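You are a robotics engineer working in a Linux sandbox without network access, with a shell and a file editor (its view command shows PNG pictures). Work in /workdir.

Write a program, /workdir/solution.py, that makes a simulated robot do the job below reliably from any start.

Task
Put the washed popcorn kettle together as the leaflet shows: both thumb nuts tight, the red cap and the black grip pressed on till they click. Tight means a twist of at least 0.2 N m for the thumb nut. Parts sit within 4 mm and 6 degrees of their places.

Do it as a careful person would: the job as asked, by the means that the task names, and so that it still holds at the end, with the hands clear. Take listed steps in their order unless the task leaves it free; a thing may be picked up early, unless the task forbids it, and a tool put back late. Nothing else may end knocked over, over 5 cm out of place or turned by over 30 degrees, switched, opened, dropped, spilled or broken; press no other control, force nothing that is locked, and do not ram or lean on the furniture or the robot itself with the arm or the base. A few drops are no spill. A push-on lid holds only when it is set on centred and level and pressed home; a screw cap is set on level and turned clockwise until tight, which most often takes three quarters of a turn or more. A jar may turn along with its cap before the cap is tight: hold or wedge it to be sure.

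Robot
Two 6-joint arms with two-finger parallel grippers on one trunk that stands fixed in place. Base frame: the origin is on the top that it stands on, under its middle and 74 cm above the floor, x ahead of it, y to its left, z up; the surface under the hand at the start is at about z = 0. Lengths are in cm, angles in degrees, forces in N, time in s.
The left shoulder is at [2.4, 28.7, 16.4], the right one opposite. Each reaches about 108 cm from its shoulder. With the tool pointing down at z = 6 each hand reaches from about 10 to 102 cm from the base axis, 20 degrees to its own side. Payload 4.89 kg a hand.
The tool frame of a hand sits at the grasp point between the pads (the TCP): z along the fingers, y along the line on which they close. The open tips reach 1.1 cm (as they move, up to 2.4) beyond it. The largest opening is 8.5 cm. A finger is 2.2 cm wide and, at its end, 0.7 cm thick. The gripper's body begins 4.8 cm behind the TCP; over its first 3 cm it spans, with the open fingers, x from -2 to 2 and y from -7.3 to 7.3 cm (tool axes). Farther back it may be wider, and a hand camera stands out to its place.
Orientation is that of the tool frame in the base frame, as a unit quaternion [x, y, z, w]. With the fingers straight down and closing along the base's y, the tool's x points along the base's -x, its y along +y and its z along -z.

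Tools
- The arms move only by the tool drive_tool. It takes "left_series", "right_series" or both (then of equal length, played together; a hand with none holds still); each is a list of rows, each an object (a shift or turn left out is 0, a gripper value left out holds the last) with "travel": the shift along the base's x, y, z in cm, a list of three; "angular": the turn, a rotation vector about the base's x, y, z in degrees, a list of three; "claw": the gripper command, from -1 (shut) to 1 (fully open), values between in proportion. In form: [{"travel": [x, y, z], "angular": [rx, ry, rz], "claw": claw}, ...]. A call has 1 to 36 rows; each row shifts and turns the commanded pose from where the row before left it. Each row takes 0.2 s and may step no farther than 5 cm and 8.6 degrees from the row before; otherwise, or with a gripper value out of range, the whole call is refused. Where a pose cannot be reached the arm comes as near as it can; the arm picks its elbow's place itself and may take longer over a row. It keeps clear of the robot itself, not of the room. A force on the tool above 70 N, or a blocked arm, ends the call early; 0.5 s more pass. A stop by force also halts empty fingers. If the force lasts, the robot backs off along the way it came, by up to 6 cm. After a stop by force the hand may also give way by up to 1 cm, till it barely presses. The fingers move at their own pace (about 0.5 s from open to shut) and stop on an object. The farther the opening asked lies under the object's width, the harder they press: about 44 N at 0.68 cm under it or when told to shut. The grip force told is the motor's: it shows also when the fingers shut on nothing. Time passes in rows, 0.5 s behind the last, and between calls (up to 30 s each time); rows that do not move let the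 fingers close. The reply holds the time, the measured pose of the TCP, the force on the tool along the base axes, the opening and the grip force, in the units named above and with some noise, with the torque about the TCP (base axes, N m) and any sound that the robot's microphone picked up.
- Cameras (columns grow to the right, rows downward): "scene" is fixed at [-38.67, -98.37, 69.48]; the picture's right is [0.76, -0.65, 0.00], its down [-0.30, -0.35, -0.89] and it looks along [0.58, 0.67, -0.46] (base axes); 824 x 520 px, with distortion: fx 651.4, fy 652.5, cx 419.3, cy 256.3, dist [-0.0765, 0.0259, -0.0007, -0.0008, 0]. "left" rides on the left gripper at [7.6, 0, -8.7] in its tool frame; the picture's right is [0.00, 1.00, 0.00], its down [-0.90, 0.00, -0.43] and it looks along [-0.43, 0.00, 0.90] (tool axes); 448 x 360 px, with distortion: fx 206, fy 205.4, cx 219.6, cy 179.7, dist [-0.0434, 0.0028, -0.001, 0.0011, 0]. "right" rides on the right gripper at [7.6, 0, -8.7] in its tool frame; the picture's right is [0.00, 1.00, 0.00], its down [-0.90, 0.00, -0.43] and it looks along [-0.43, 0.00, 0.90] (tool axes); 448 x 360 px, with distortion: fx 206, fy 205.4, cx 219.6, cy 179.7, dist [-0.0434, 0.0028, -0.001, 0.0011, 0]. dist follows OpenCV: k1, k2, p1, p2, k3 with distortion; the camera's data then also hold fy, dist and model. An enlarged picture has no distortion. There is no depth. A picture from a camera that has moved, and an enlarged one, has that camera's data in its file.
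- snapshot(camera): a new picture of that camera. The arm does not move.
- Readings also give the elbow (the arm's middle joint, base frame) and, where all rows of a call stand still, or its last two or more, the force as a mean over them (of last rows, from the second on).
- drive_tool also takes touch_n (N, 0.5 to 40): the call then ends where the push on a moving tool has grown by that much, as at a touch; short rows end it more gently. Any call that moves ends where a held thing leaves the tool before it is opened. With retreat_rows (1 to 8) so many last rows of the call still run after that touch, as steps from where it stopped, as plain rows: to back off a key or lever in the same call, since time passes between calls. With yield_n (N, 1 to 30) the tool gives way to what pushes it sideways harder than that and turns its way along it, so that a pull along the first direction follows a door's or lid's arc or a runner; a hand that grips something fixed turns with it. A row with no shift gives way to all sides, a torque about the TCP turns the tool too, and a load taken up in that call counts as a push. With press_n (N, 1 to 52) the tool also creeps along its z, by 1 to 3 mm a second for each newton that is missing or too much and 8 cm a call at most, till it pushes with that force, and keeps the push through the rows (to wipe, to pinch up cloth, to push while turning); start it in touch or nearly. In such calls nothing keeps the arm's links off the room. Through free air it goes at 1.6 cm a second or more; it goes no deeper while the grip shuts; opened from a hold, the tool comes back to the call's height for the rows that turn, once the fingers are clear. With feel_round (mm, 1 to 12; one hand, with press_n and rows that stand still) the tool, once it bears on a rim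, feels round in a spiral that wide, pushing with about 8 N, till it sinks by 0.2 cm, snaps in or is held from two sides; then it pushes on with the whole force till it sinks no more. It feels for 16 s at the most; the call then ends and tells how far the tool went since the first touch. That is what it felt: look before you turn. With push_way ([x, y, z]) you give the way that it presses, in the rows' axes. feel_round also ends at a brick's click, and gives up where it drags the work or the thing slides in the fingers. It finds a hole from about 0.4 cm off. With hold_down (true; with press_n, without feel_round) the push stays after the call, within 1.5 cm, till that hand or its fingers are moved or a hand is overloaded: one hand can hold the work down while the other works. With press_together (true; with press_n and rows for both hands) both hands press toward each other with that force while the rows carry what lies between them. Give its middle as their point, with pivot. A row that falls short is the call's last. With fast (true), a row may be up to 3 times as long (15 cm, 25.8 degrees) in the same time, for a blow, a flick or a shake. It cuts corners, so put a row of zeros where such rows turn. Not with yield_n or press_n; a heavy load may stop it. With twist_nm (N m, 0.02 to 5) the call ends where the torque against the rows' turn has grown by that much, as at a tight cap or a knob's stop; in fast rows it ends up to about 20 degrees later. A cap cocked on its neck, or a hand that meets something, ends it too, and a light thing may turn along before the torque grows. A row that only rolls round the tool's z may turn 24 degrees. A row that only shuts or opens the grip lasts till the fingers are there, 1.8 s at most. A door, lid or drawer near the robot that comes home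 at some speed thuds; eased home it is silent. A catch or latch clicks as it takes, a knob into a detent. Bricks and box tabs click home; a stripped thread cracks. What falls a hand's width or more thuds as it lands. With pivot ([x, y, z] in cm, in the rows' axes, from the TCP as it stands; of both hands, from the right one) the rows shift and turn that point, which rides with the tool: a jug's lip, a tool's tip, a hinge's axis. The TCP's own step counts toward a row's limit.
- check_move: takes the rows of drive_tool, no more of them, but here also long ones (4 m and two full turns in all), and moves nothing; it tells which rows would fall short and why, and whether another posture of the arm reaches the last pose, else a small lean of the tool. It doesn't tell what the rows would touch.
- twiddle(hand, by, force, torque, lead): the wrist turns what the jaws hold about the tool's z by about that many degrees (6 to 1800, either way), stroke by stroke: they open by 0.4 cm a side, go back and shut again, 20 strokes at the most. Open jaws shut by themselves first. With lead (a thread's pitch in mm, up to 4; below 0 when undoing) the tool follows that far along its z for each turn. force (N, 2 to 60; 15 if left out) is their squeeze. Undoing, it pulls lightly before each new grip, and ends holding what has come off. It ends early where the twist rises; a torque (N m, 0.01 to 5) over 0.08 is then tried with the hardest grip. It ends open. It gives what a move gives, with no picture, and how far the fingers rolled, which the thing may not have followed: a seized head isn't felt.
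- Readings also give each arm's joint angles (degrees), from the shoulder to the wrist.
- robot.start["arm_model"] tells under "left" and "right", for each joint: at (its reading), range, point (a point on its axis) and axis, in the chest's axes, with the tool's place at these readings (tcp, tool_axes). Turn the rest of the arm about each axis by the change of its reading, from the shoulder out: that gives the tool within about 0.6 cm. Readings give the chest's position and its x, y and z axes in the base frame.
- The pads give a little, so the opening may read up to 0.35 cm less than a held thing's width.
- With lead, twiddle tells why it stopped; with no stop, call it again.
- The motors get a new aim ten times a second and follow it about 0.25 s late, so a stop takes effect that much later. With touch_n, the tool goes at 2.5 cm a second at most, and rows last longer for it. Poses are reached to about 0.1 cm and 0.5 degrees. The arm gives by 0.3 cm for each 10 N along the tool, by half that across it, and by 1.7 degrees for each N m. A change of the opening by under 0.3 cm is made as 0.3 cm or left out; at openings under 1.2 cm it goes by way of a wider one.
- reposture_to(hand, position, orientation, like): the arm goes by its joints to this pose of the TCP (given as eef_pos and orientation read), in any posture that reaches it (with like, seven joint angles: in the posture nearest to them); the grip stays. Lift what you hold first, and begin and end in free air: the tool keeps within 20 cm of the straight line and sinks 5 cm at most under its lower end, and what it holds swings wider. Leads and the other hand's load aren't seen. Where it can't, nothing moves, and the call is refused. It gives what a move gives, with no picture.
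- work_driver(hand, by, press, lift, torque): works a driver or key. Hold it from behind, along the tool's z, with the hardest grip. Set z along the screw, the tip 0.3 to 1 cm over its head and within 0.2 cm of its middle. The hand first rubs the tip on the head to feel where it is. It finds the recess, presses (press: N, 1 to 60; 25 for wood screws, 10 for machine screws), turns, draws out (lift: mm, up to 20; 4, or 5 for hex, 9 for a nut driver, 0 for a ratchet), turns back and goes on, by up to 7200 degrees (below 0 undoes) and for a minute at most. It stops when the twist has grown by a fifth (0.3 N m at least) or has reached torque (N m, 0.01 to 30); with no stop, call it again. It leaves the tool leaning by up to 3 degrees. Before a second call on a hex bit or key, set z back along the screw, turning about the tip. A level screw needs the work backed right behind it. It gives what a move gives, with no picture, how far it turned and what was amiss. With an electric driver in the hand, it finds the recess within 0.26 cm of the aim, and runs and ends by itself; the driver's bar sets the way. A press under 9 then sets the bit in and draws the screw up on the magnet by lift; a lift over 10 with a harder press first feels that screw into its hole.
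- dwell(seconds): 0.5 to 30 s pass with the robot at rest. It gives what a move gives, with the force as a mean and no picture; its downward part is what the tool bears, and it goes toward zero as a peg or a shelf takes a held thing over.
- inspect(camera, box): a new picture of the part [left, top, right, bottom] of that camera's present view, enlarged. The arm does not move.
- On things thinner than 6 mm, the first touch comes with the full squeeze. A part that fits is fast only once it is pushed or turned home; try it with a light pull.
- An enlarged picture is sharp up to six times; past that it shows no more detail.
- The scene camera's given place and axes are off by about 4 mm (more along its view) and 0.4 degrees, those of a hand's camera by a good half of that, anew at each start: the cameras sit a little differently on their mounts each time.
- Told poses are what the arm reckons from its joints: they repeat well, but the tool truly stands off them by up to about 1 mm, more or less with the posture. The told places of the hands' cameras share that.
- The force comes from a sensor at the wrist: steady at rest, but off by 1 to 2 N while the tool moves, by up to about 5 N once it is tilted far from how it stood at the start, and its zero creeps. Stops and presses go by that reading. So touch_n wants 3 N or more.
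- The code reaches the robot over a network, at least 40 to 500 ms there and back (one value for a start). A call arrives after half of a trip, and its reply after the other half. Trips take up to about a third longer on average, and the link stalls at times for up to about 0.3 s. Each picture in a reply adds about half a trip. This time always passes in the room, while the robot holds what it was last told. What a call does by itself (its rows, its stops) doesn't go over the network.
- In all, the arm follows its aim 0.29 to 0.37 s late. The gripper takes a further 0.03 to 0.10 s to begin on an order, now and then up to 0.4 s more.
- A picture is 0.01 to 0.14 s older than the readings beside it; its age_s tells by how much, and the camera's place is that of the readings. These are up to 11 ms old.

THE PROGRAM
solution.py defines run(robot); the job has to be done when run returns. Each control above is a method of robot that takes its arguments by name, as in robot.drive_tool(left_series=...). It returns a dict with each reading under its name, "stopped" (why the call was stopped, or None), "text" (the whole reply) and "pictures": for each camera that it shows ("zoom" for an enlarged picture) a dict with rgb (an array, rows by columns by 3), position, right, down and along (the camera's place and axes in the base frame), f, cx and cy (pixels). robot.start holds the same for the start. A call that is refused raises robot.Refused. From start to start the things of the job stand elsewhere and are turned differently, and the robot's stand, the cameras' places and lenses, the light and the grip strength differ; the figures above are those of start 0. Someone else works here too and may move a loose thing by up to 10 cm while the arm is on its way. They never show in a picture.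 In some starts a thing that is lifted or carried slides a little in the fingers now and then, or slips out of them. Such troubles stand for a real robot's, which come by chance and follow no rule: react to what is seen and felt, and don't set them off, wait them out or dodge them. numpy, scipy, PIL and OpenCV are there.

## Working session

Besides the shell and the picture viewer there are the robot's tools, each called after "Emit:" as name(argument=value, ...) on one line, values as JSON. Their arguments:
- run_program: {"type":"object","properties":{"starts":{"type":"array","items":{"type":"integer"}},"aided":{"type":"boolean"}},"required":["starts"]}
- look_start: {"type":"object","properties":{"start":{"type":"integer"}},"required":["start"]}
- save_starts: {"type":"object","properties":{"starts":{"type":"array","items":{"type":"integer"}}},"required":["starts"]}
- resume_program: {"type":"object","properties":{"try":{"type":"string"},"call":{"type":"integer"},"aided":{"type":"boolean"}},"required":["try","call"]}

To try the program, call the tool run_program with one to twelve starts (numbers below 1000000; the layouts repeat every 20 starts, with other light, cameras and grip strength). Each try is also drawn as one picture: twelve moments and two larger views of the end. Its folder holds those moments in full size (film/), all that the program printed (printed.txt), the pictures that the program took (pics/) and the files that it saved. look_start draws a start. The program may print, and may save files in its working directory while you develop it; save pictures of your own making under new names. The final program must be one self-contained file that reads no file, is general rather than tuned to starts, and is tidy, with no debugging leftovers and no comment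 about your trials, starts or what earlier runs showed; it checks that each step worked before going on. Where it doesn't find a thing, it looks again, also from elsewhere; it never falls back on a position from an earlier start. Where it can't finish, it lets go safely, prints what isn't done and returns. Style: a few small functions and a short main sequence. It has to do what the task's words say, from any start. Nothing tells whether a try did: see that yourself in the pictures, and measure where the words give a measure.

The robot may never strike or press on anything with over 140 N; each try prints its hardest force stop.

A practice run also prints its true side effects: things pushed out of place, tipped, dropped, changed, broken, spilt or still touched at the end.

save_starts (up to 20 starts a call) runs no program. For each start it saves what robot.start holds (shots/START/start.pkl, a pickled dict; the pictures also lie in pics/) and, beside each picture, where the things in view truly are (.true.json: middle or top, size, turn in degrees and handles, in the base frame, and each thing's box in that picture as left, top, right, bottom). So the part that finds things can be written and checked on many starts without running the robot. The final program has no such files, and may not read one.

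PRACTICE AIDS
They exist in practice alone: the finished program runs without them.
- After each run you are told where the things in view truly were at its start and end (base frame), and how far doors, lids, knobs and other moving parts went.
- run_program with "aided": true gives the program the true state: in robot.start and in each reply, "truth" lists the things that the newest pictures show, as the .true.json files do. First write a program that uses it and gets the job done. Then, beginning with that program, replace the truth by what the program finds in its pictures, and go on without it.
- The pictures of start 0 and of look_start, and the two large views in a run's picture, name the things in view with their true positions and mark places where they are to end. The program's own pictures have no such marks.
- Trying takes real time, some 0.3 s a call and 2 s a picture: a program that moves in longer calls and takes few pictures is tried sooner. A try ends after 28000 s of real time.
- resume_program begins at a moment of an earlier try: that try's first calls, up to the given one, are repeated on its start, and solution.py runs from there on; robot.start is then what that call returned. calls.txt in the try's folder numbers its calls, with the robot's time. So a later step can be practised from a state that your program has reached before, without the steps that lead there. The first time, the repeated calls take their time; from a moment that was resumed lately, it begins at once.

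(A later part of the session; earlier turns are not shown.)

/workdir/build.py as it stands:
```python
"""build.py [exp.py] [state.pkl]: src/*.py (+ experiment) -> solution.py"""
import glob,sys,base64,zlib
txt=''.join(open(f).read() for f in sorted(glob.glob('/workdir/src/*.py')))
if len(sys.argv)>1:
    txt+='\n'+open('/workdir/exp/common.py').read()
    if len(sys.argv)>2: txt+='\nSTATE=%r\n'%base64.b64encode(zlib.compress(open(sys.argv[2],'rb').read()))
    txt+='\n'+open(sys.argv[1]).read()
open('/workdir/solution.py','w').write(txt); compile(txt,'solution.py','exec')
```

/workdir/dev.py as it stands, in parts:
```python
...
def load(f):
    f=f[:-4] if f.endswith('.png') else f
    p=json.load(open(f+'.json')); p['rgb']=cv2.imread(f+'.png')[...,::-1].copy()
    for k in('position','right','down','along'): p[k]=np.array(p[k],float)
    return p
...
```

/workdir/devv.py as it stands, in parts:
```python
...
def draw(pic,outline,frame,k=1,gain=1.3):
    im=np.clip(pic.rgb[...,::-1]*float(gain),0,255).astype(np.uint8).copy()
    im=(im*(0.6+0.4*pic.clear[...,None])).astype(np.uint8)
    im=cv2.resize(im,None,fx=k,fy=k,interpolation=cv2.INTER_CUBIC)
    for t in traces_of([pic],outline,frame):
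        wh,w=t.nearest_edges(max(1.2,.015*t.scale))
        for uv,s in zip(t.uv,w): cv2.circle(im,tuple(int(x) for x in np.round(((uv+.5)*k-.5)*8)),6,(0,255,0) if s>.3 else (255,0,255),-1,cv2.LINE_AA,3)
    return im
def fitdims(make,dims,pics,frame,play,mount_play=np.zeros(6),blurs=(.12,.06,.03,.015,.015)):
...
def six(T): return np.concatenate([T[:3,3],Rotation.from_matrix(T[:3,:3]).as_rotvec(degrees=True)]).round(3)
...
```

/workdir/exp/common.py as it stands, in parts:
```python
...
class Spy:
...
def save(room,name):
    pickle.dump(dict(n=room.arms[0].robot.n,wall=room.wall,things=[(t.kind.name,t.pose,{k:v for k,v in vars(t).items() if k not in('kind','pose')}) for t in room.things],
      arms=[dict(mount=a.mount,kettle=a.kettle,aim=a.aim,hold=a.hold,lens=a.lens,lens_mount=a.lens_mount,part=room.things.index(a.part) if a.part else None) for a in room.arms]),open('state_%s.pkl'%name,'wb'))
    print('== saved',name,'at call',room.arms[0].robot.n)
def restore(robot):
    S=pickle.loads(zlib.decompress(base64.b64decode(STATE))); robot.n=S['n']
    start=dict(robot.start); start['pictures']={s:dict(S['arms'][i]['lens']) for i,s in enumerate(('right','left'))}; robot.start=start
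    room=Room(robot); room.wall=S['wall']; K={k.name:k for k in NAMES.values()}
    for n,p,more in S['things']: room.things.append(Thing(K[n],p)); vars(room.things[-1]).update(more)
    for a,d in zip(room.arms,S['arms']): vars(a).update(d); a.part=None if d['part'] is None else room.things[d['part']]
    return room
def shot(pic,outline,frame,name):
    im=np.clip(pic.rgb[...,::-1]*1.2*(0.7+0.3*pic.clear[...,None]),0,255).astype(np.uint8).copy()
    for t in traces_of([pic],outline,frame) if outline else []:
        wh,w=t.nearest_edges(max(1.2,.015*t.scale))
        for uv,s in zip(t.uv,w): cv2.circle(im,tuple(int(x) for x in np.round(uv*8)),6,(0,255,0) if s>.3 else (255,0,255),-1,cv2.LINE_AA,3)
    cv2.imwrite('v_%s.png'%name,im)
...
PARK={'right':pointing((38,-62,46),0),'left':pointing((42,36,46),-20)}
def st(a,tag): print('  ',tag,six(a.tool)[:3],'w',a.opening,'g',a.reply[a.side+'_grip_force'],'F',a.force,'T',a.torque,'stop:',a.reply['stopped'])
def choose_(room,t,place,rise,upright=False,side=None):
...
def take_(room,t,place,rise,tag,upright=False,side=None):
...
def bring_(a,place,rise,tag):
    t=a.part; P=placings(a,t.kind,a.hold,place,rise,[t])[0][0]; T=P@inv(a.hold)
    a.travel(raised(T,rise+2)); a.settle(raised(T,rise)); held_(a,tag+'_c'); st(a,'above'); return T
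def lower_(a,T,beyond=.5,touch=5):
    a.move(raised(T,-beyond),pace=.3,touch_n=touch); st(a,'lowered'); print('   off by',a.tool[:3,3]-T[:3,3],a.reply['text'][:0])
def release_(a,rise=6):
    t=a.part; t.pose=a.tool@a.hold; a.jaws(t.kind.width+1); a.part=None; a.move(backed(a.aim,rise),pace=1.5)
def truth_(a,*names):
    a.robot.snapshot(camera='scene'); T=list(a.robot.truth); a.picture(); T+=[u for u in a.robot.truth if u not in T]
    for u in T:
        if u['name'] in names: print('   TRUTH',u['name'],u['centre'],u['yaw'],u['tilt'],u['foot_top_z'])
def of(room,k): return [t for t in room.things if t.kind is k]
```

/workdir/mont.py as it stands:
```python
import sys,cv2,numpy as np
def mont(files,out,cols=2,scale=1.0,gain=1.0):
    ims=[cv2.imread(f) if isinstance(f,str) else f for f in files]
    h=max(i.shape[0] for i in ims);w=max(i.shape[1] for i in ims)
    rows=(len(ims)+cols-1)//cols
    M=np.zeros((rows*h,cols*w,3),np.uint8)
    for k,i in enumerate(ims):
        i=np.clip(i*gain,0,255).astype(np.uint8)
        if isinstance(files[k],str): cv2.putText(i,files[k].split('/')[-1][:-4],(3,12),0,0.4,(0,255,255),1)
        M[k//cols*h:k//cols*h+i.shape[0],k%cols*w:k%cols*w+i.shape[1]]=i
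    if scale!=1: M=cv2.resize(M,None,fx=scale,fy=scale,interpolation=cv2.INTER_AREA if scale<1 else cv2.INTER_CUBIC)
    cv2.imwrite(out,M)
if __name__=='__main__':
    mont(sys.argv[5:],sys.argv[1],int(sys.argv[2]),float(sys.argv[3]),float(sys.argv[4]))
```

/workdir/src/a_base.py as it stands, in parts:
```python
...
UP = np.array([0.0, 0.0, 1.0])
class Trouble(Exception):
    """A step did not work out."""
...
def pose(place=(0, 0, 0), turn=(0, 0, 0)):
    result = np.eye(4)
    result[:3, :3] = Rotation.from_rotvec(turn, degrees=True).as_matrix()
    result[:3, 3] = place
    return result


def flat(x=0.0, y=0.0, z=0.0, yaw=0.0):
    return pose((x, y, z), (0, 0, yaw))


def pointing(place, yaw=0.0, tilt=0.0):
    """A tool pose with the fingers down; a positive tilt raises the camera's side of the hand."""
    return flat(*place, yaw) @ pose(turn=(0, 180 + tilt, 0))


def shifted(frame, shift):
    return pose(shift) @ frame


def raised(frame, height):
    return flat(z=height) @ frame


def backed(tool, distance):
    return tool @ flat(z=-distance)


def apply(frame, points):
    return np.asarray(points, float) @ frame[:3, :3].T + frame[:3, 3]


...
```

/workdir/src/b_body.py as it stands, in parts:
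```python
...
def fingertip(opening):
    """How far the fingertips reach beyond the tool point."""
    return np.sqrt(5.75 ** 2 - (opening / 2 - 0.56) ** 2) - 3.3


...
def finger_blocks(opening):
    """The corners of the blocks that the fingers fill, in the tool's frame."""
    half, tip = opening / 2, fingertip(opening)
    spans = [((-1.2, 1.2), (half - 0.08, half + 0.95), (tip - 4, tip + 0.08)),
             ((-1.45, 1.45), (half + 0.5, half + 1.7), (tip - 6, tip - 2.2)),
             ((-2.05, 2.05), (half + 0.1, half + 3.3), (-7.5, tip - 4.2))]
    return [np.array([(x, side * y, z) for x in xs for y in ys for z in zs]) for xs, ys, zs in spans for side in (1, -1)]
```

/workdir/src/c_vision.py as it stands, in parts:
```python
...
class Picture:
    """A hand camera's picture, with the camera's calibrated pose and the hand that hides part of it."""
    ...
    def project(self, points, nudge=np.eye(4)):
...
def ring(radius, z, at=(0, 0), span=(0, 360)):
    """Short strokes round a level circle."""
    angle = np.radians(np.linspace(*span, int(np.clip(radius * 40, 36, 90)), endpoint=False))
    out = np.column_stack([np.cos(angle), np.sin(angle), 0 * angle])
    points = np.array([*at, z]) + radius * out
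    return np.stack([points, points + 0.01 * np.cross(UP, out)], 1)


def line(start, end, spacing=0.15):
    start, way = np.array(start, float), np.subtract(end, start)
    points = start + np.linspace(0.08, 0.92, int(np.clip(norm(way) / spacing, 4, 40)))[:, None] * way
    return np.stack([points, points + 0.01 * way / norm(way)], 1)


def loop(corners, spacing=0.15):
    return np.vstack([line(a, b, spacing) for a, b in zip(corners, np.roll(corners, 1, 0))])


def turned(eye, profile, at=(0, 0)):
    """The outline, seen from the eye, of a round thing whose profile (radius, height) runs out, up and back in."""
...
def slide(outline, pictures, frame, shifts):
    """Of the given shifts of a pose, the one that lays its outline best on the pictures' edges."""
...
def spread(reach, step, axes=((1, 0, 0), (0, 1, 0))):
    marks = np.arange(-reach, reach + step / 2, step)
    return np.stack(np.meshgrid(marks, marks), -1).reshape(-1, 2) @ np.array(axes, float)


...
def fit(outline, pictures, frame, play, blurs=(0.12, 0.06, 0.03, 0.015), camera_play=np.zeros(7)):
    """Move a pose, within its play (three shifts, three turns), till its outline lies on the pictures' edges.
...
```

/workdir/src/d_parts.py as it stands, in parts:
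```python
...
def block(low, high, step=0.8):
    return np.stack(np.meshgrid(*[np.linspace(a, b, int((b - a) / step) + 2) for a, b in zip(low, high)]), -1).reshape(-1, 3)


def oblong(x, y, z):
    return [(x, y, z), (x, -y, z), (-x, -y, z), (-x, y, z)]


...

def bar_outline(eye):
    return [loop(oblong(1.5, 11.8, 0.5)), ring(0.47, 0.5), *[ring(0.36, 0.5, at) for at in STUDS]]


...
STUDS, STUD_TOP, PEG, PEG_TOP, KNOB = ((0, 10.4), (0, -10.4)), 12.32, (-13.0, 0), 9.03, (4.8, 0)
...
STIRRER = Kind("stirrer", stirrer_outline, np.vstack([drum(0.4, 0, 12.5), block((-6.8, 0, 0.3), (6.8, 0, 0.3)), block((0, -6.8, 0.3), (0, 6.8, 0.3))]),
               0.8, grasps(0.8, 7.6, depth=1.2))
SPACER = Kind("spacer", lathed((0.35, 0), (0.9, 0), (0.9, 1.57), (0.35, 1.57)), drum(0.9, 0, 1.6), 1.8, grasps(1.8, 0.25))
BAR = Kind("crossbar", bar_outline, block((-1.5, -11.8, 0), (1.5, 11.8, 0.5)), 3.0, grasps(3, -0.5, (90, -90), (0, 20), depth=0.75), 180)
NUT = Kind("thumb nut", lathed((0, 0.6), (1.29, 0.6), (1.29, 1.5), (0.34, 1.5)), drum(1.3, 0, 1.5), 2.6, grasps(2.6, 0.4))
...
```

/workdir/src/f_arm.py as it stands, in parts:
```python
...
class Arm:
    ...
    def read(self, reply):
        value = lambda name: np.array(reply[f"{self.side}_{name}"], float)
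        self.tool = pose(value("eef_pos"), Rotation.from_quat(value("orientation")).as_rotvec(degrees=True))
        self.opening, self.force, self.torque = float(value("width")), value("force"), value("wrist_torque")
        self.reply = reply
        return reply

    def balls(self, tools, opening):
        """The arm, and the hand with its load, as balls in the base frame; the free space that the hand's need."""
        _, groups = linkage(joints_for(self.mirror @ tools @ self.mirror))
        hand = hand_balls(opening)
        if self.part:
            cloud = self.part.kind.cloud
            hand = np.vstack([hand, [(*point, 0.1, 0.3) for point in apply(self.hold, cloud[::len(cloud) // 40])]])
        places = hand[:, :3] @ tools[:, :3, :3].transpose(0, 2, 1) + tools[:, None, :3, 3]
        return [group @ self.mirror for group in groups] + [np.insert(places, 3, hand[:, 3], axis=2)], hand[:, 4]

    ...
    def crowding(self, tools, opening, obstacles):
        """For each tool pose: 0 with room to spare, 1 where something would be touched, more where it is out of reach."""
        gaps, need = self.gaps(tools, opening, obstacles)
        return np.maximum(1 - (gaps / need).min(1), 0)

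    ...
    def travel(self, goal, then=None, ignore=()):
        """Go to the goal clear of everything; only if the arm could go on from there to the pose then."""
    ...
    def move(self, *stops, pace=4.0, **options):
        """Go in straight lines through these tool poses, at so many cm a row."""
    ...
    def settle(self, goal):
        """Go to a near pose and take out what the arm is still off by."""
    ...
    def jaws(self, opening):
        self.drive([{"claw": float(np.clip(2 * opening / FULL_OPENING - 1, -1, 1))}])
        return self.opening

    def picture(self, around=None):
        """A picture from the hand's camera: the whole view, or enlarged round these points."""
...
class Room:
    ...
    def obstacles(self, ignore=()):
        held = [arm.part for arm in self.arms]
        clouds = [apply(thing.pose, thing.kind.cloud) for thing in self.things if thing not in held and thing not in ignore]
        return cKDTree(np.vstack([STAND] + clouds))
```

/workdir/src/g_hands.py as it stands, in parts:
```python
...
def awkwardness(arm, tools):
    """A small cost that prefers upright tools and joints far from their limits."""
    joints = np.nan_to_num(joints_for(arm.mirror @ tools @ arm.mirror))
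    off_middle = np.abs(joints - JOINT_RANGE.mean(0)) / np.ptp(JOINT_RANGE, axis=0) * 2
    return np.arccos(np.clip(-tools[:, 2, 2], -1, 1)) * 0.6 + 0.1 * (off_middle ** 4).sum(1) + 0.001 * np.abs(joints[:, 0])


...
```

```bash
cd /workdir && head -30 runs/016_start56/printed.txt | cut -c1-260; python3 mont.py /tmp/a.png 4 1 1 runs/016_start56/v_*.png
```

```text
[35.05  2.99  0.01  0.    0.   -0.17]
[35.    2.97  0.02  0.    0.    0.13]
== saved cal at call 59
pot left tilt 0 found 0.9 [0.04 0.03 0.   0.   0.   0.  ]
   down [58.12 26.52  8.51] w 2.49 g 0.0 F [ 0.5 -0.3  0.3] T [0.04 0.1  0.02] stop: None
   shut [58.13 26.51  8.49] w 0.36 g 34.5 F [0.7 0.1 0.1] T [ 0.    0.07 -0.06] stop: None
   gripped 0.78 [0.   0.02 0.   0.   0.   0.  ]
   lifted [58.12 26.51 13.47] w 0.36 g 35.0 F [ 0.3 -0.3 -4.7] T [-0.1  -0.24  0.  ] stop: None
   held 0.7 [ 0.1   0.05 -0.04  0.2  -0.4   0.  ] hold [   0.01    7.78    8.52 -178.2    23.62   -0.15]
   held 0.87 [ 0.1   0.1  -0.09  0.64 -0.42  0.  ] hold [   0.01    7.78    8.52 -178.2    23.62   -0.15]
   above [41.76 -0.9  21.75] w 0.39 g 34.8 F [ 0.5 -0.2 -4.2] T [-0.16 -0.22  0.  ] stop: None
   lowered [41.78 -0.94 10.71] w 0.36 g 34.4 F [ 0.7  0.2 -2.6] T [-0.08 -0.04  0.03] stop: stopped in row 3 (left hand): the force on the tool changed by as much as was asked; the commanded pose now lies on the row's line, as far along as the tool got
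   off by [-0.   -0.03  0.  ] 
   TRUTH inner pot [35.0, 2.9, 6.3] -105.0 0 [2.2, 10.4]
   TRUTH kettle shell [32.2, 3.0, 6.2] -90.0 0 [0.0, 12.3]
== saved pot at call 83
stir left tilt 0 found 0.87 [-0.11 -0.07  0.    0.    0.    0.1 ]
   down [ 31.07 -22.89  10.05] w 3.0 g 0.1 F [0.  0.1 0.1] T [-0.02  0.01  0.03] stop: None
   shut [ 31.13 -23.01  10.03] w 0.81 g 37.1 F [ 0.2 -0.4  0.1] T [-0.01  0.07  0.  ] stop: None
   gripped 0.92 [-0.05  0.09  0.    0.    0.   -0.27]
   lifted [ 31.09 -22.94  15.08] w 0.81 g 38.0 F [ 0.2 -0.1 -1.6] T [0.01 0.05 0.  ] stop: None
   held 0.94 [-0.06 -0.04 -0.1   0.11  0.58 -0.19] hold [  0.1   -0.02  10.03 155.57  90.03   0.04]
   held 0.89 [-0.02  0.11 -0.16  0.    0.87  1.6 ] hold [  0.1   -0.02  10.03 155.57  90.03   0.04]
   above [35.18  2.96 21.64] w 0.81 g 38.3 F [ 0.3  0.1 -0.6] T [-0.04  0.06  0.02] stop: None
   lowered [35.18  2.96 12.92] w 0.81 g 37.3 F [ 0.5 -1.4 -0.5] T [-0.04  0.04  0.01] stop: stopped in row 31 (left hand): the force on the tool changed by as much as was asked; the commanded pose now lies on the row's line, as far along as the tool got
   off by [0.04 0.   0.27] 
   TRUTH inner pot [35.0, 3.0, 6.3] -105.0 0 [2.2, 10.4]
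   TRUTH stirrer [35.0, 3.0, 8.8] 91.0 0 [2.5, 15.0]
== saved stir at call 107
sp0 left tilt 15 found 0.92 [-0.03 -0.06  0.    0.    0.   -0.  ]
```

View /tmp/a.png

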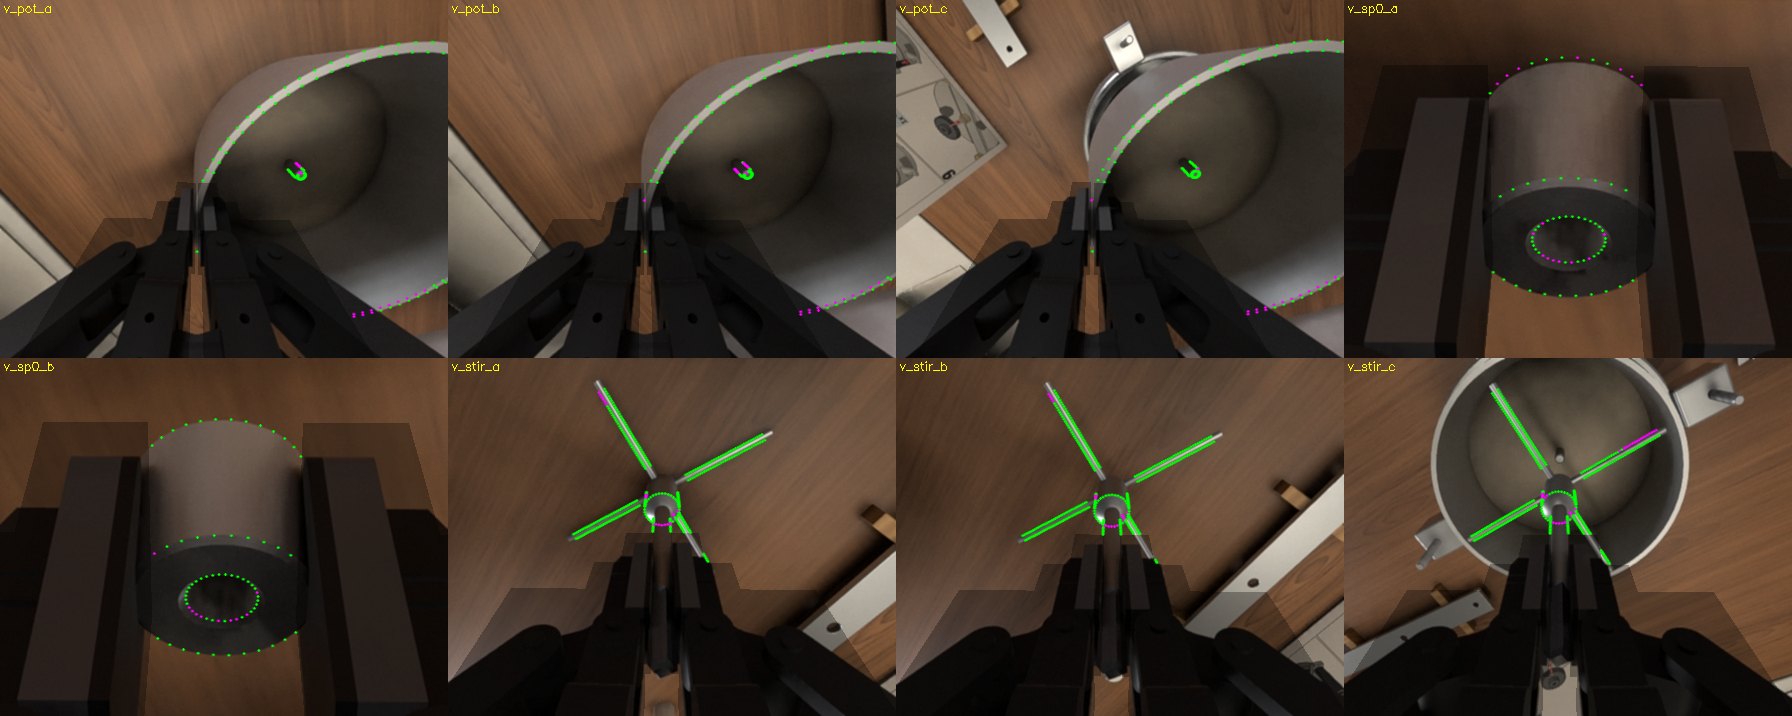

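```bash
cd /workdir && sed -i 's|cloud\[::len(cloud) // 40\]|cloud[::len(cloud) // 50 + 1]|' src/f_arm.py && sed -i "s/'stop:',a.reply\['stopped'\])/'stop:',(a.reply['stopped'] or '')[:90])/; s/  room=Room(robot); room.wall=S/  globals()['SCENE']=S.get('scene'); room=Room(robot); room.wall=S/; s/pickle.dump(dict(n=room/pickle.dump(dict(scene={k:v for k,v in (SCENE or {}).items() if k!='rgb'},n=room/" exp/common.py && cat > exp/e4.py <<'E'
def run(robot):
    global SCENE
    robot=Spy(robot); room=restore(robot); R,L=room.arms; SCENE=dict(position=[-38.67, -98.37, 69.48],right=[0.76, -0.65, 0.00],down=[-0.30, -0.35, -0.89],along=[0.58, 0.67, -0.46],f=651,cx=419,cy=256)
    L.travel(PARK['left'])
    R.travel(pointing((30,-25,8),0))
    for w in (0,2,5,8.52):
        R.jaws(w); R.move(pointing((30,-25,3.2))); R.move(pointing((30,-25,0.5)),pace=.1,touch_n=4); st(R,'table %.2f'%fingertip(w)); R.move(pointing((30,-25,4)))
    for i,(t,at) in enumerate(zip(of(room,SPACER),STUDS)):
        pl=lambda a:a.kettle@flat(*at,9); a=take_(room,t,pl,4,'sp%d'%i); T=bring_(a,pl(a),4,'sp%d'%i); lower_(a,T); release_(a); truth_(a,'spacer'); save(room,'sp%d'%i)
    t=of(room,BAR)[0]; pl=lambda a:a.kettle@flat(z=10.6); a=take_(room,t,pl,5.5,'bar'); T=bring_(a,pl(a),5.5,'bar'); lower_(a,T); release_(a); truth_(a,'crossbar','stirrer'); save(room,'bar')
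    t=of(room,NUT)[0]; pl=lambda a:a.kettle@flat(*STUDS[1],11.1); a=take_(room,t,pl,2,'nut',True); T=bring_(a,pl(a),2,'nut'); lower_(a,T); save(room,'nut0on')
    robot.loud=900
    a.read(robot.twiddle(hand=a.side,by=1800,force=15,torque=.3,lead=1.0)); st(a,'twiddled'); a.aim=a.tool;a.part=None
    robot.loud=0
    a.move(backed(a.tool,6)); truth_(a,'thumb nut')
E
python3 build.py exp/e4.py runs/016_start56/state_stir.pkl
```

```text
(no output)
```

Emit:
resume_program(try="016_start56", call=107, aided=true)

```text
start 56: the program crashed; ended at 367 s after 89 calls; force stops 0; side effects: none; picture: runs/017_start56/film.png
truly, at the start (base frame, cm): inner pot middle [50.9, 29.6, 4.1], turned -98.0 degrees; stirrer middle [31.1, -22.8, 6.3], turned 64.0 degrees; crossbar middle [45.5, -24.0, 1.7], turned -90.0 degrees; spacer middle [6.9, -22.7, 0.8], turned -30.0 degrees; half lid middle [9.4, 15.3, 1.5], turned 35.0 degrees; spacer middle [42.6, -39.6, 0.8], turned 40.0 degrees; half lid middle [32.3, 26.3, 1.5], turned -84.0 degrees; shaft bush middle [36.4, -41.4, 0.7], turned 170.0 degrees; drive gear middle [22.7, 44.7, 0.8], turned -16.0 degrees; thumb nut middle [50.6, -42.3, 0.8], turned 136.0 degrees; thumb nut middle [49.7, -49.5, 0.8], turned 130.0 degrees; shaft cap middle [10.4, -14.5, 0.9], turned 4.0 degrees; handle grip middle [32.3, 40.7, 1.3], turned 165.0 degrees; kettle leaflet middle [64.2, -25.0, 13.3], turned -88.0 degrees; wooden rest middle [45.5, -24.0, 0.7], turned -90.0 degrees; kettle shell middle [32.2, 3.0, 6.2], turned -90.0 degrees
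truly, at the end (base frame, cm): inner pot middle [35.0, 2.8, 6.3], turned -105.0 degrees; stirrer middle [35.0, 2.8, 8.8], turned 91.0 degrees; crossbar middle [35.0, 2.7, 12.6], turned -90.0 degrees; spacer middle [35.1, 13.4, 9.8], turned -118.0 degrees; half lid middle [9.4, 15.3, 1.5], turned 35.0 degrees; spacer middle [35.0, -7.4, 9.8], turned 106.0 degrees; half lid middle [32.3, 26.3, 1.5], turned -84.0 degrees; shaft bush middle [36.4, -41.4, 0.7], turned 170.0 degrees; drive gear middle [22.7, 44.7, 0.8], turned -16.0 degrees; shaft cap middle [10.4, -14.5, 0.9], turned 4.0 degrees; handle grip middle [32.3, 40.7, 1.3], turned 165.0 degrees; kettle shell middle [32.2, 3.0, 6.2], turned -90.0 degrees; wooden rest middle [45.6, -24.0, 0.7], turned -90.0 degrees; kettle leaflet middle [64.2, -25.0, 13.3], turned -88.0 degrees
 0.01 -0.01] stop: 
   held 0.91 [ 0.09 -0.15 -0.12 -1.37 -0.42 -0.  ] hold [  0.05   0.02   2.72  89.99 155.75  -0.51]
   held 0.96 [ 0.03 -0.12 -0.12 -1.08 -0.21  0.  ] hold [  0.05   0.02   2.72  89.99 155.75  -0.51]
   above [35.09 -7.35 15.76] w 1.71 g 38.0 F [ 0.7 -0.3 -0.4] T [ 0.05  0.09 -0.01] stop: 
   lowered [35.07 -7.42 11.73] w 1.71 g 37.5 F [ 1.4  0.7 -0.3] T [-0.08  0.17 -0.01] stop: stopped in row 15 (right hand): the force on the tool changed by as much as was asked; the
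   off by [ 0.01 -0.05 -0.  ] 
   TRUTH spacer [35.1, 13.4, 9.8] -118.0 0 [9.0, 10.6]
   TRUTH spacer [35.0, -7.5, 9.8] 106.0 0 [9.0, 10.6]
== saved sp1 at call 170
bar right tilt 0 found 1.0 [ 0.06 -0.06  0.    0.    0.   -0.2 ]
   down [ 45.48 -24.     3.23] w 5.21 g 0.1 F [0.2 0.8 0.3] T [-0.11  0.02  0.  ] stop: 
   shut [ 45.55 -24.11   3.31] w 3.0 g 37.2 F [-0.2  1.1 -0.8] T [-0.25  0.05 -0.05] stop: 
   gripped 0.95 [ 0.03  0.02  0.    0.    0.   -0.11]
   lifted [ 45.55 -24.11   8.33] w 3.0 g 37.1 F [ 0.3  0.8 -3.2] T [-0.11  0.04 -0.01] stop: 
   held 0.95 [ 0.03  0.   -0.07 -0.01  0.24 -0.03] hold [  -0.06   -0.03    1.91  127.1  -127.14   -0.  ]
   held 0.96 [-0.    0.01 -0.04 -0.02  0.12 -0.04] hold [  -0.06   -0.03    1.91  127.1  -127.14   -0.  ]
   above [34.98  3.01 18.02] w 3.0 g 37.4 F [ 0.2  0.2 -3.6] T [-0.03  0.01 -0.01] stop: 
   lowered [35.    3.01 16.9 ] w 3.0 g 37.7 F [ 0.8  0.2 -2.3] T [-0.05  0.1  -0.01] stop: stopped in row 6 (right hand): the force on the tool changed by as much as was asked; the 
   off by [-0.01  0.08  4.38] 
   TRUTH stirrer [35.0, 2.8, 8.8] 91.0 0 [2.5, 15.1]
   TRUTH crossbar [35.0, 2.7, 12.6] -90.0 0 [12.3, 12.8]
== saved bar at call 196
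Traceback (most recent call last):
  File "solution.py", line 741, in run
    t=of(room,NUT)[0]; pl=lambda a:a.kettle@flat(*STUDS[1],11.1); a=take_(room,t,pl,2,'nut',True); T=bring_(a,pl(a),2,'nut'); lower_(a,T); save(room,'nut0on')
                                                                    ~~~~~^^^^^^^^^^^^^^^^^^^^^^^^
  File "solution.py", line 700, in take_
    a,g=choose_(room,t,place,rise,upright,side); k=t.kind
        ~~~~~~~^^^^^^^^^^^^^^^^^^^^^^^^^^^^^^^^
  File "solution.py", line 698, in choose_
    raise Trouble('no grasp')
<run_path>.Trouble: no grasp
```

```bash
cd /workdir && head -22 runs/017_start56/printed.txt | cut -c1-200; python3 mont.py /tmp/a.png 3 1 1 runs/017_start56/v_*.png;  tail -3 runs/017_start56/calls.txt; ls runs/017_start56/film
```

```text
   table 2.42 [ 30.   -25.     2.41] w 0.0 g 30.2 F [ 0.   0.5 -0.6] T [-0.07 -0.01  0.  ] stop: stopped in row 10 (right hand): the force on the tool changed by as much as was asked; the
   table 2.43 [ 30.01 -24.96   2.43] w 1.99 g 0.1 F [ 0.7  0.7 -0.8] T [-0.09  0.07 -0.01] stop: stopped in row 10 (right hand): the force on the tool changed by as much as was asked; the
   table 2.11 [ 30.03 -24.98   2.12] w 5.01 g 0.1 F [0.8 0.3 0. ] T [-0.04  0.06  0.01] stop: stopped in row 14 (right hand): the force on the tool changed by as much as was asked; the
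   table 1.10 [ 29.99 -25.03   1.11] w 8.51 g 0.5 F [ 0.9  0.8 -0.4] T [-0.09  0.09  0.  ] stop: stopped in row 24 (right hand): the force on the tool changed by as much as was asked; the
sp0 right tilt 15 found 1.0 [-0.01  0.05  0.    0.    0.   -0.  ]
   down [  7.01 -22.3    2.9 ] w 4.0 g 0.1 F [ 0.4  1.  -0.4] T [-0.14  0.04  0.  ] stop: 
   shut [  7.03 -22.17   2.91] w 1.71 g 37.4 F [-0.1  0.2 -0.5] T [-0.08  0.   -0.01] stop: 
   gripped 0.94 [-0.03  0.01  0.    0.    0.    0.  ]
   lifted [  7.29 -21.05   7.72] w 1.71 g 38.2 F [ 0.5  0.6 -1.2] T [-0.12  0.07 -0.03] stop: 
   held 0.96 [ 0.04  0.08 -0.08  0.68  0.06  0.  ] hold [  -0.3     0.01    2.93 -134.5   103.83  -17.86]
   held 0.87 [-0.02  0.05 -0.05  0.92 -0.04 -0.  ] hold [  -0.3     0.01    2.93 -134.5   103.83  -17.86]
   above [35.57 13.38 15.96] w 1.71 g 38.2 F [ 0.6  0.2 -0.4] T [-0.02  0.1  -0.02] stop: 
   lowered [35.56 13.42 11.9 ] w 1.71 g 37.4 F [ 1.1  0.8 -0.7] T [-0.11  0.19  0.01] stop: stopped in row 15 (right hand): the force on the tool changed by as much as was asked; the
   off by [-0.    0.04 -0.02] 
   TRUTH spacer [35.1, 13.4, 9.8] -118.0 0 [9.0, 10.6]
   TRUTH spacer [42.6, -39.6, 0.8] 40.0 0 [0.0, 1.6]
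== saved sp0 at call 150
sp1 right tilt 0 found 0.98 [ 0.05 -0.05  0.    0.    0.    0.  ]
   down [ 42.69 -39.62   2.72] w 4.0 g 0.0 F [ 0.3  0.3 -0.7] T [-0.03  0.06  0.  ] stop: 
   shut [ 42.68 -39.61   2.72] w 1.71 g 37.5 F [ 0.2  0.  -0.4] T [0.   0.03 0.  ] stop: 
   gripped 0.84 [-0.01  0.04  0.    0.    0.    0.  ]
   lifted [ 42.61 -39.61   7.72] w 1.71 g 37.6 F [ 0.1  0.4 -0.5] T [-0.07  0.01 -0.01] stop: 
194 365.5 s drive_tool
195 366.0 s snapshot
196 366.8 s snapshot
00_0s.png
01_28s.png
02_64s.png
03_87s.png
04_113s.png
05_136s.png
06_178s.png
07_211s.png
08_251s.png
09_285s.png
10_340s.png
11_367s.png
```

View /tmp/a.png

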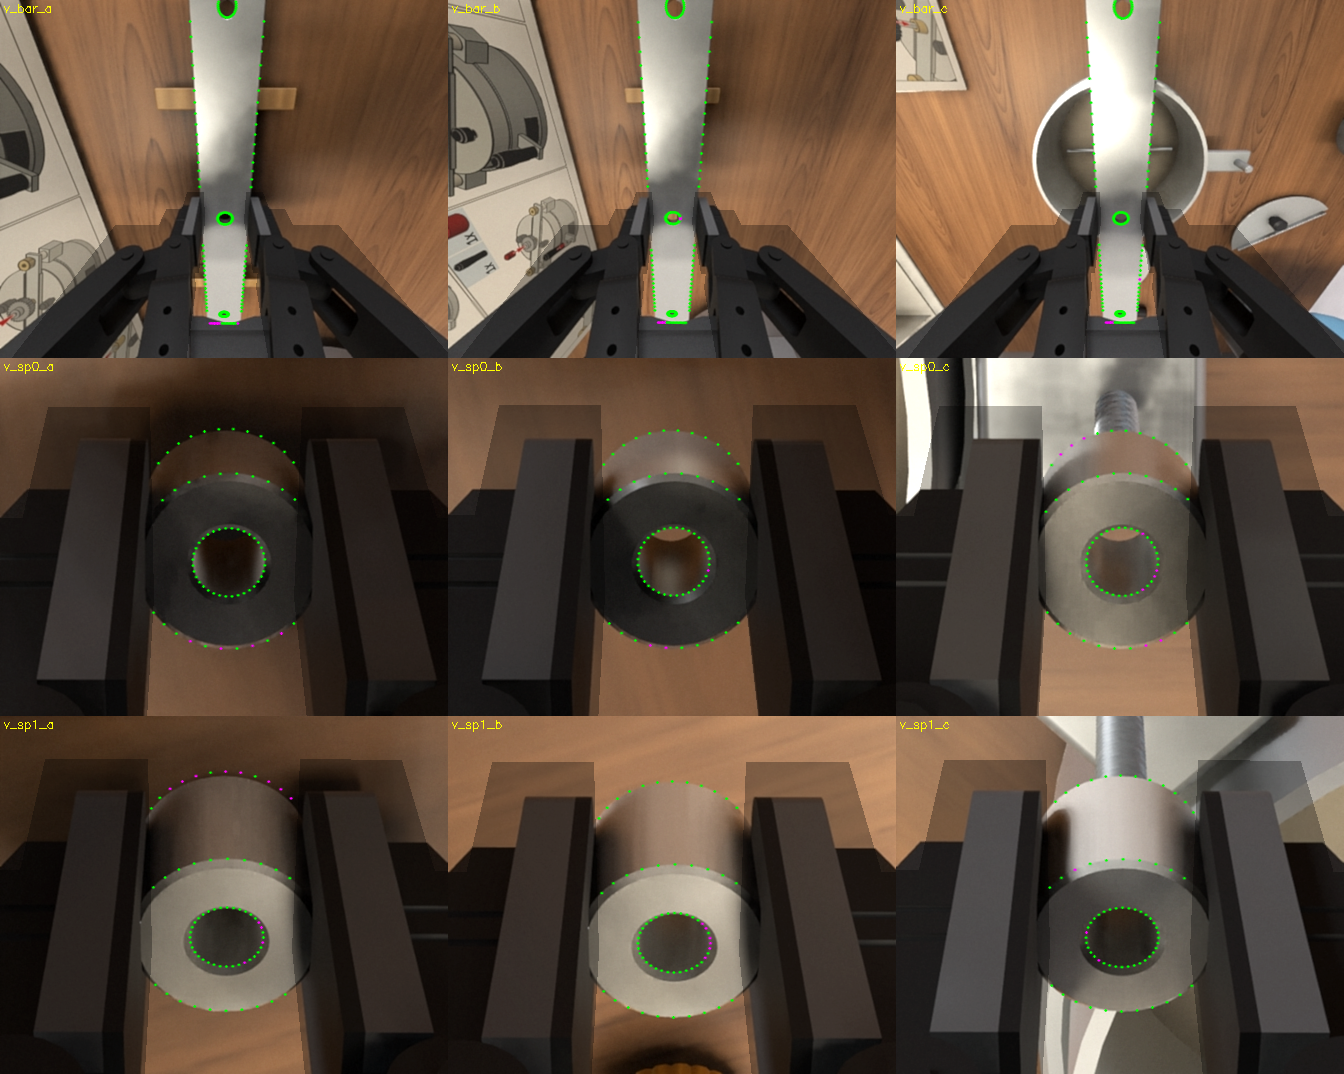

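```bash
cd /workdir && cat > /tmp/t.py <<'E'
exec(open('/workdir/devv.py').read())
D=pickle.load(open('runs/015_start49/parts.pkl','rb'))
def tip(d):
    a,b,z1,z0,z2=d
    def f(eye):
        low=np.array(oblong(a,a,z1)); o=[loop(oblong(b,b,12.5),.04),turned(eye,[(.4,8),(.4,z0),(.28,z2)])]
        for p,q in zip(low,np.roll(low,1,0)):
            o.append(line(p,q,.04))
            if p[0]*(eye[0]-p[0])>0 or p[1]*(eye[1]-p[1])>0: o.append(line(p,p-(0,0,2.3)))
        return o
    return f
def tube(h): return lambda d:(lambda eye:[turned(eye,[(d[1],0),(d[0],0),(d[0],h-d[2]),(d[0]-d[2],h),(d[3],h)]),ring(d[1],h-d[4])])
ims=[]
for n,make,d,play,sel in [('stirrer',tip,[.28,.2,12.35,9.7,9.85],(.5,.5,0,0,0,2),slice(2,3)),('spacer',tube(1.6),[.9,.35,.06,.41,.06],(.5,.5,0,0,0,0),slice(0,1)),('shaft bush',tube(1.4),[.9,.46,.06,.52,.06],(.5,.5,0,0,0,0),slice(0,1))]:
    m,V=D[n]; pics=[Picture(p,m,[apply(T,b) for b in finger_blocks(8.52)]) for T,tr,w,ps in V for p in ps[sel]]
    f=pickle.load(open('/tmp/pose_%s.pkl'%n.split()[-1],'rb')); f0=f
    f,dd,_,res=fitdims(make,d,pics,f,play,blurs=(.03,.015,.015))
    f,found=fit(make(dd),pics,f,play,blurs=(.015,))
    print(n,six(inv(f0)@f),dd,round(found,2),res.mean().round(3))
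    for i in(range(9) if n=='stirrer' else (0,4,5)):
        uv=pics[i].project(apply(f,(0,0,12 if n=='stirrer' else 1.2))).astype(int); im=draw(pics[i],make(dd),f,3); u,v=np.clip(uv*3-200,0,[944,680]); ims.append(im[v:v+400,u:u+400])
mont(ims,'/tmp/a.png',5,1)
E
python3 /tmp/t.py
```

```text
stirrer [-0.014  0.011  0.     0.     0.    -1.04 ] [ 0.282  0.191 12.46   9.749  9.85 ] 0.68 0.013
spacer [-0.     0.001  0.     0.     0.    -0.   ] [0.901 0.341 0.018 0.382 0.029] 0.72 0.013
shaft bush [-0.007 -0.01   0.     0.     0.     0.   ] [0.894 0.448 0.052 0.499 0.058] 0.73 0.015
```

View /tmp/a.png

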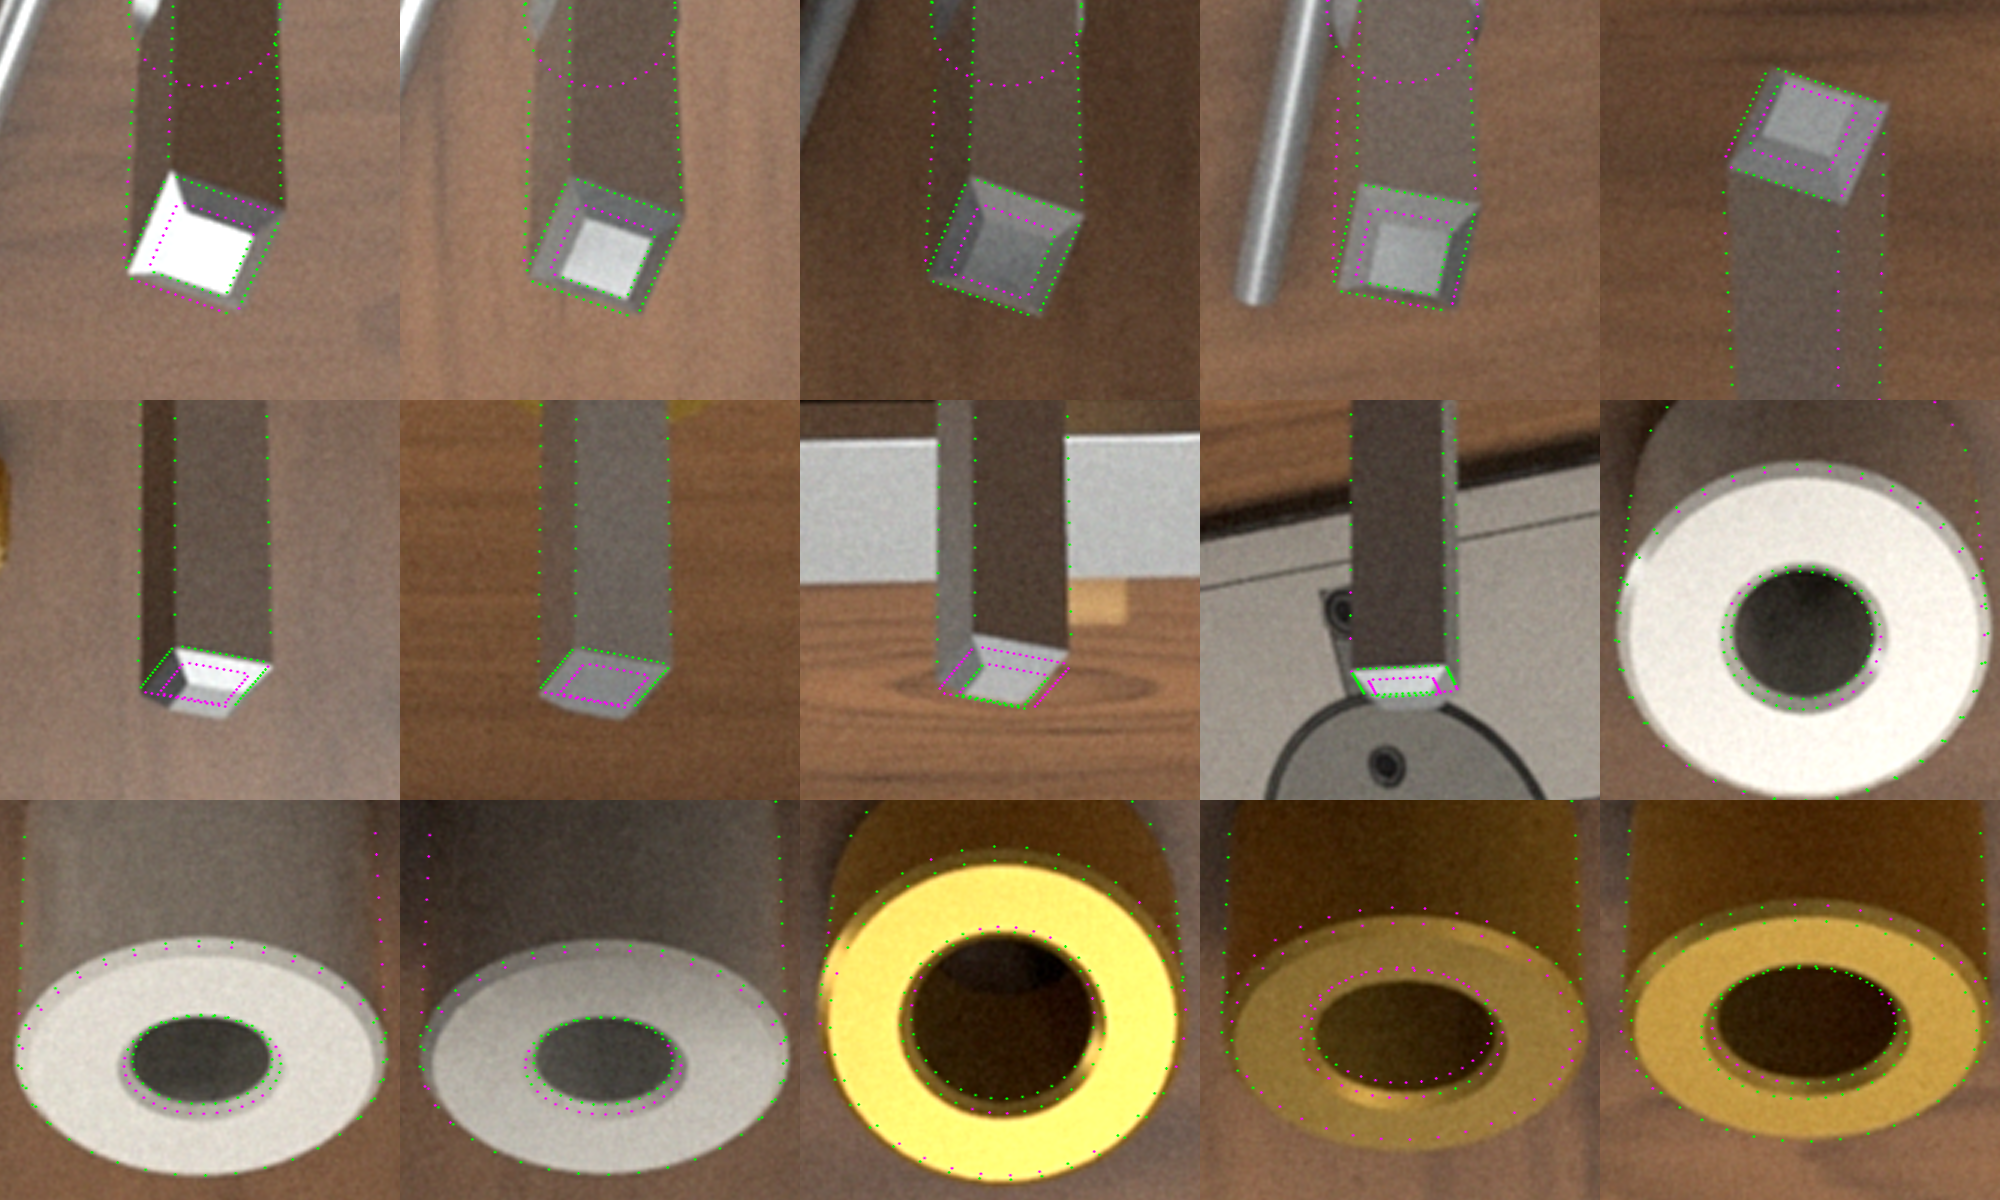

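```bash
cd /workdir && python3 - <<'E'
s=open('src/d_parts.py').read()
s=s.replace('''def bar_outline''','''def shaft_outline(eye):
    """The square top of the stirrer's shaft."""
    corners = np.array(oblong(0.28, 0.28, 12.45))
    seen = [corner for corner in corners if (corner[:2] * (eye - corner)[:2] > 0).any()]
    return [loop(corners, 0.04), loop(oblong(0.16, 0.16, 12.6), 0.04), *[line(corner, corner - 1.1 * UP) for corner in seen]]


def bar_outline''')
open('src/d_parts.py','w').write(s)
s=open('src/b_body.py').read()
s=s.replace("(tip - 4, tip + 0.08)","(tip - 4, tip - 0.15)")
open('src/b_body.py','w').write(s)
E
cat >> exp/common.py <<'E'
def shaft_(a,t,tag):
    pics=[]; c=flat(*t.pose[:2,3],2.5); tip=apply(c,(0,0,12.2))
    opts=np.array([backed(pointing(tip,y,20),4) for y in range(0,360,30)]); cost=a.crowding(opts,a.opening,a.room.obstacles())+awkwardness(a,opts)
    a.travel(opts[cost.argmin()]); pics.append(a.picture(tip+block((-1,)*3,(1,)*3,9)))
    t.pose,f=max([fit(shaft_outline,pics,slide(shaft_outline,pics,c@flat(yaw=y),spread(.6,.04)),(.1,.1,0,0,0,8),blurs=(.03,.015)) for y in range(0,90,15)],key=lambda r:r[1])
    shot(pics[0],shaft_outline,t.pose,tag); print('   shaft',round(f,2),six(inv(a.kettle)@t.pose))
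SPIRAL=sorted([np.array([.12*(i+j/2),.104*j,0]) for i in range(-4,5) for j in range(-4,5)],key=norm)[:19]
def thread_(a,T,entry):
    for d in SPIRAL:
        E=raised(shifted(T,d),entry); a.settle(raised(E,.3)); a.move(raised(E,-.7),pace=.2,touch_n=4); st(a,'hop %s %.2f'%(d[:2],a.tool[2,3]-E[2,3]))
        if a.tool[2,3]<E[2,3]-.3: return shifted(T,d)
        a.move(raised(a.aim,.3))
    raise Trouble('no entry')
def seat_(a,T,touch=6):
    for _ in range(6):
        z=a.tool[2,3]; a.move(raised(a.aim,T[2,3]-.3-a.aim[2,3]),pace=.3,touch_n=touch); st(a,'seat %.2f'%(a.tool[2,3]-T[2,3]))
        if a.tool[2,3]<T[2,3]+.08 or z-a.tool[2,3]<.03: break
E
cat > exp/e4.py <<'E'
def run(robot):
    robot=Spy(robot); room=restore(robot); R,L=room.arms
    S=of(room,STIRRER)[0]; R.jaws(5); shaft_(R,S,'shaft0')
    t=of(room,BAR)[0]; pl=lambda a:a.kettle@flat(z=10.6); a=take_(room,t,pl,5.5,'bar'); T=bring_(a,pl(a),5.5,'bar')
    thread_(a,shifted(T,(*(S.pose-a.kettle)[:2,3],0)),4.5); a.move(raised(T,3),pace=.3); st(a,'centred'); T=thread_(a,T,1.72); seat_(a,T)
    release_(a); truth_(a,'crossbar','stirrer','inner pot'); save(room,'bar')
    t=of(room,NUT)[0]; pl=lambda a:a.kettle@flat(*STUDS[1],11.1); a=take_(room,t,pl,2,'nut',True); T=bring_(a,pl(a),2,'nut'); seat_(a,T); save(room,'nut0on')
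    robot.loud=1500
    a.read(robot.twiddle(hand=a.side,by=1800,force=15,torque=.3,lead=1.0)); st(a,'twiddled'); a.aim=a.tool;a.part=None
    robot.loud=0
    a.move(backed(a.tool,6)); truth_(a,'thumb nut')
E
python3 build.py exp/e4.py runs/017_start56/state_sp1.pkl
```

```text
(no output)
```

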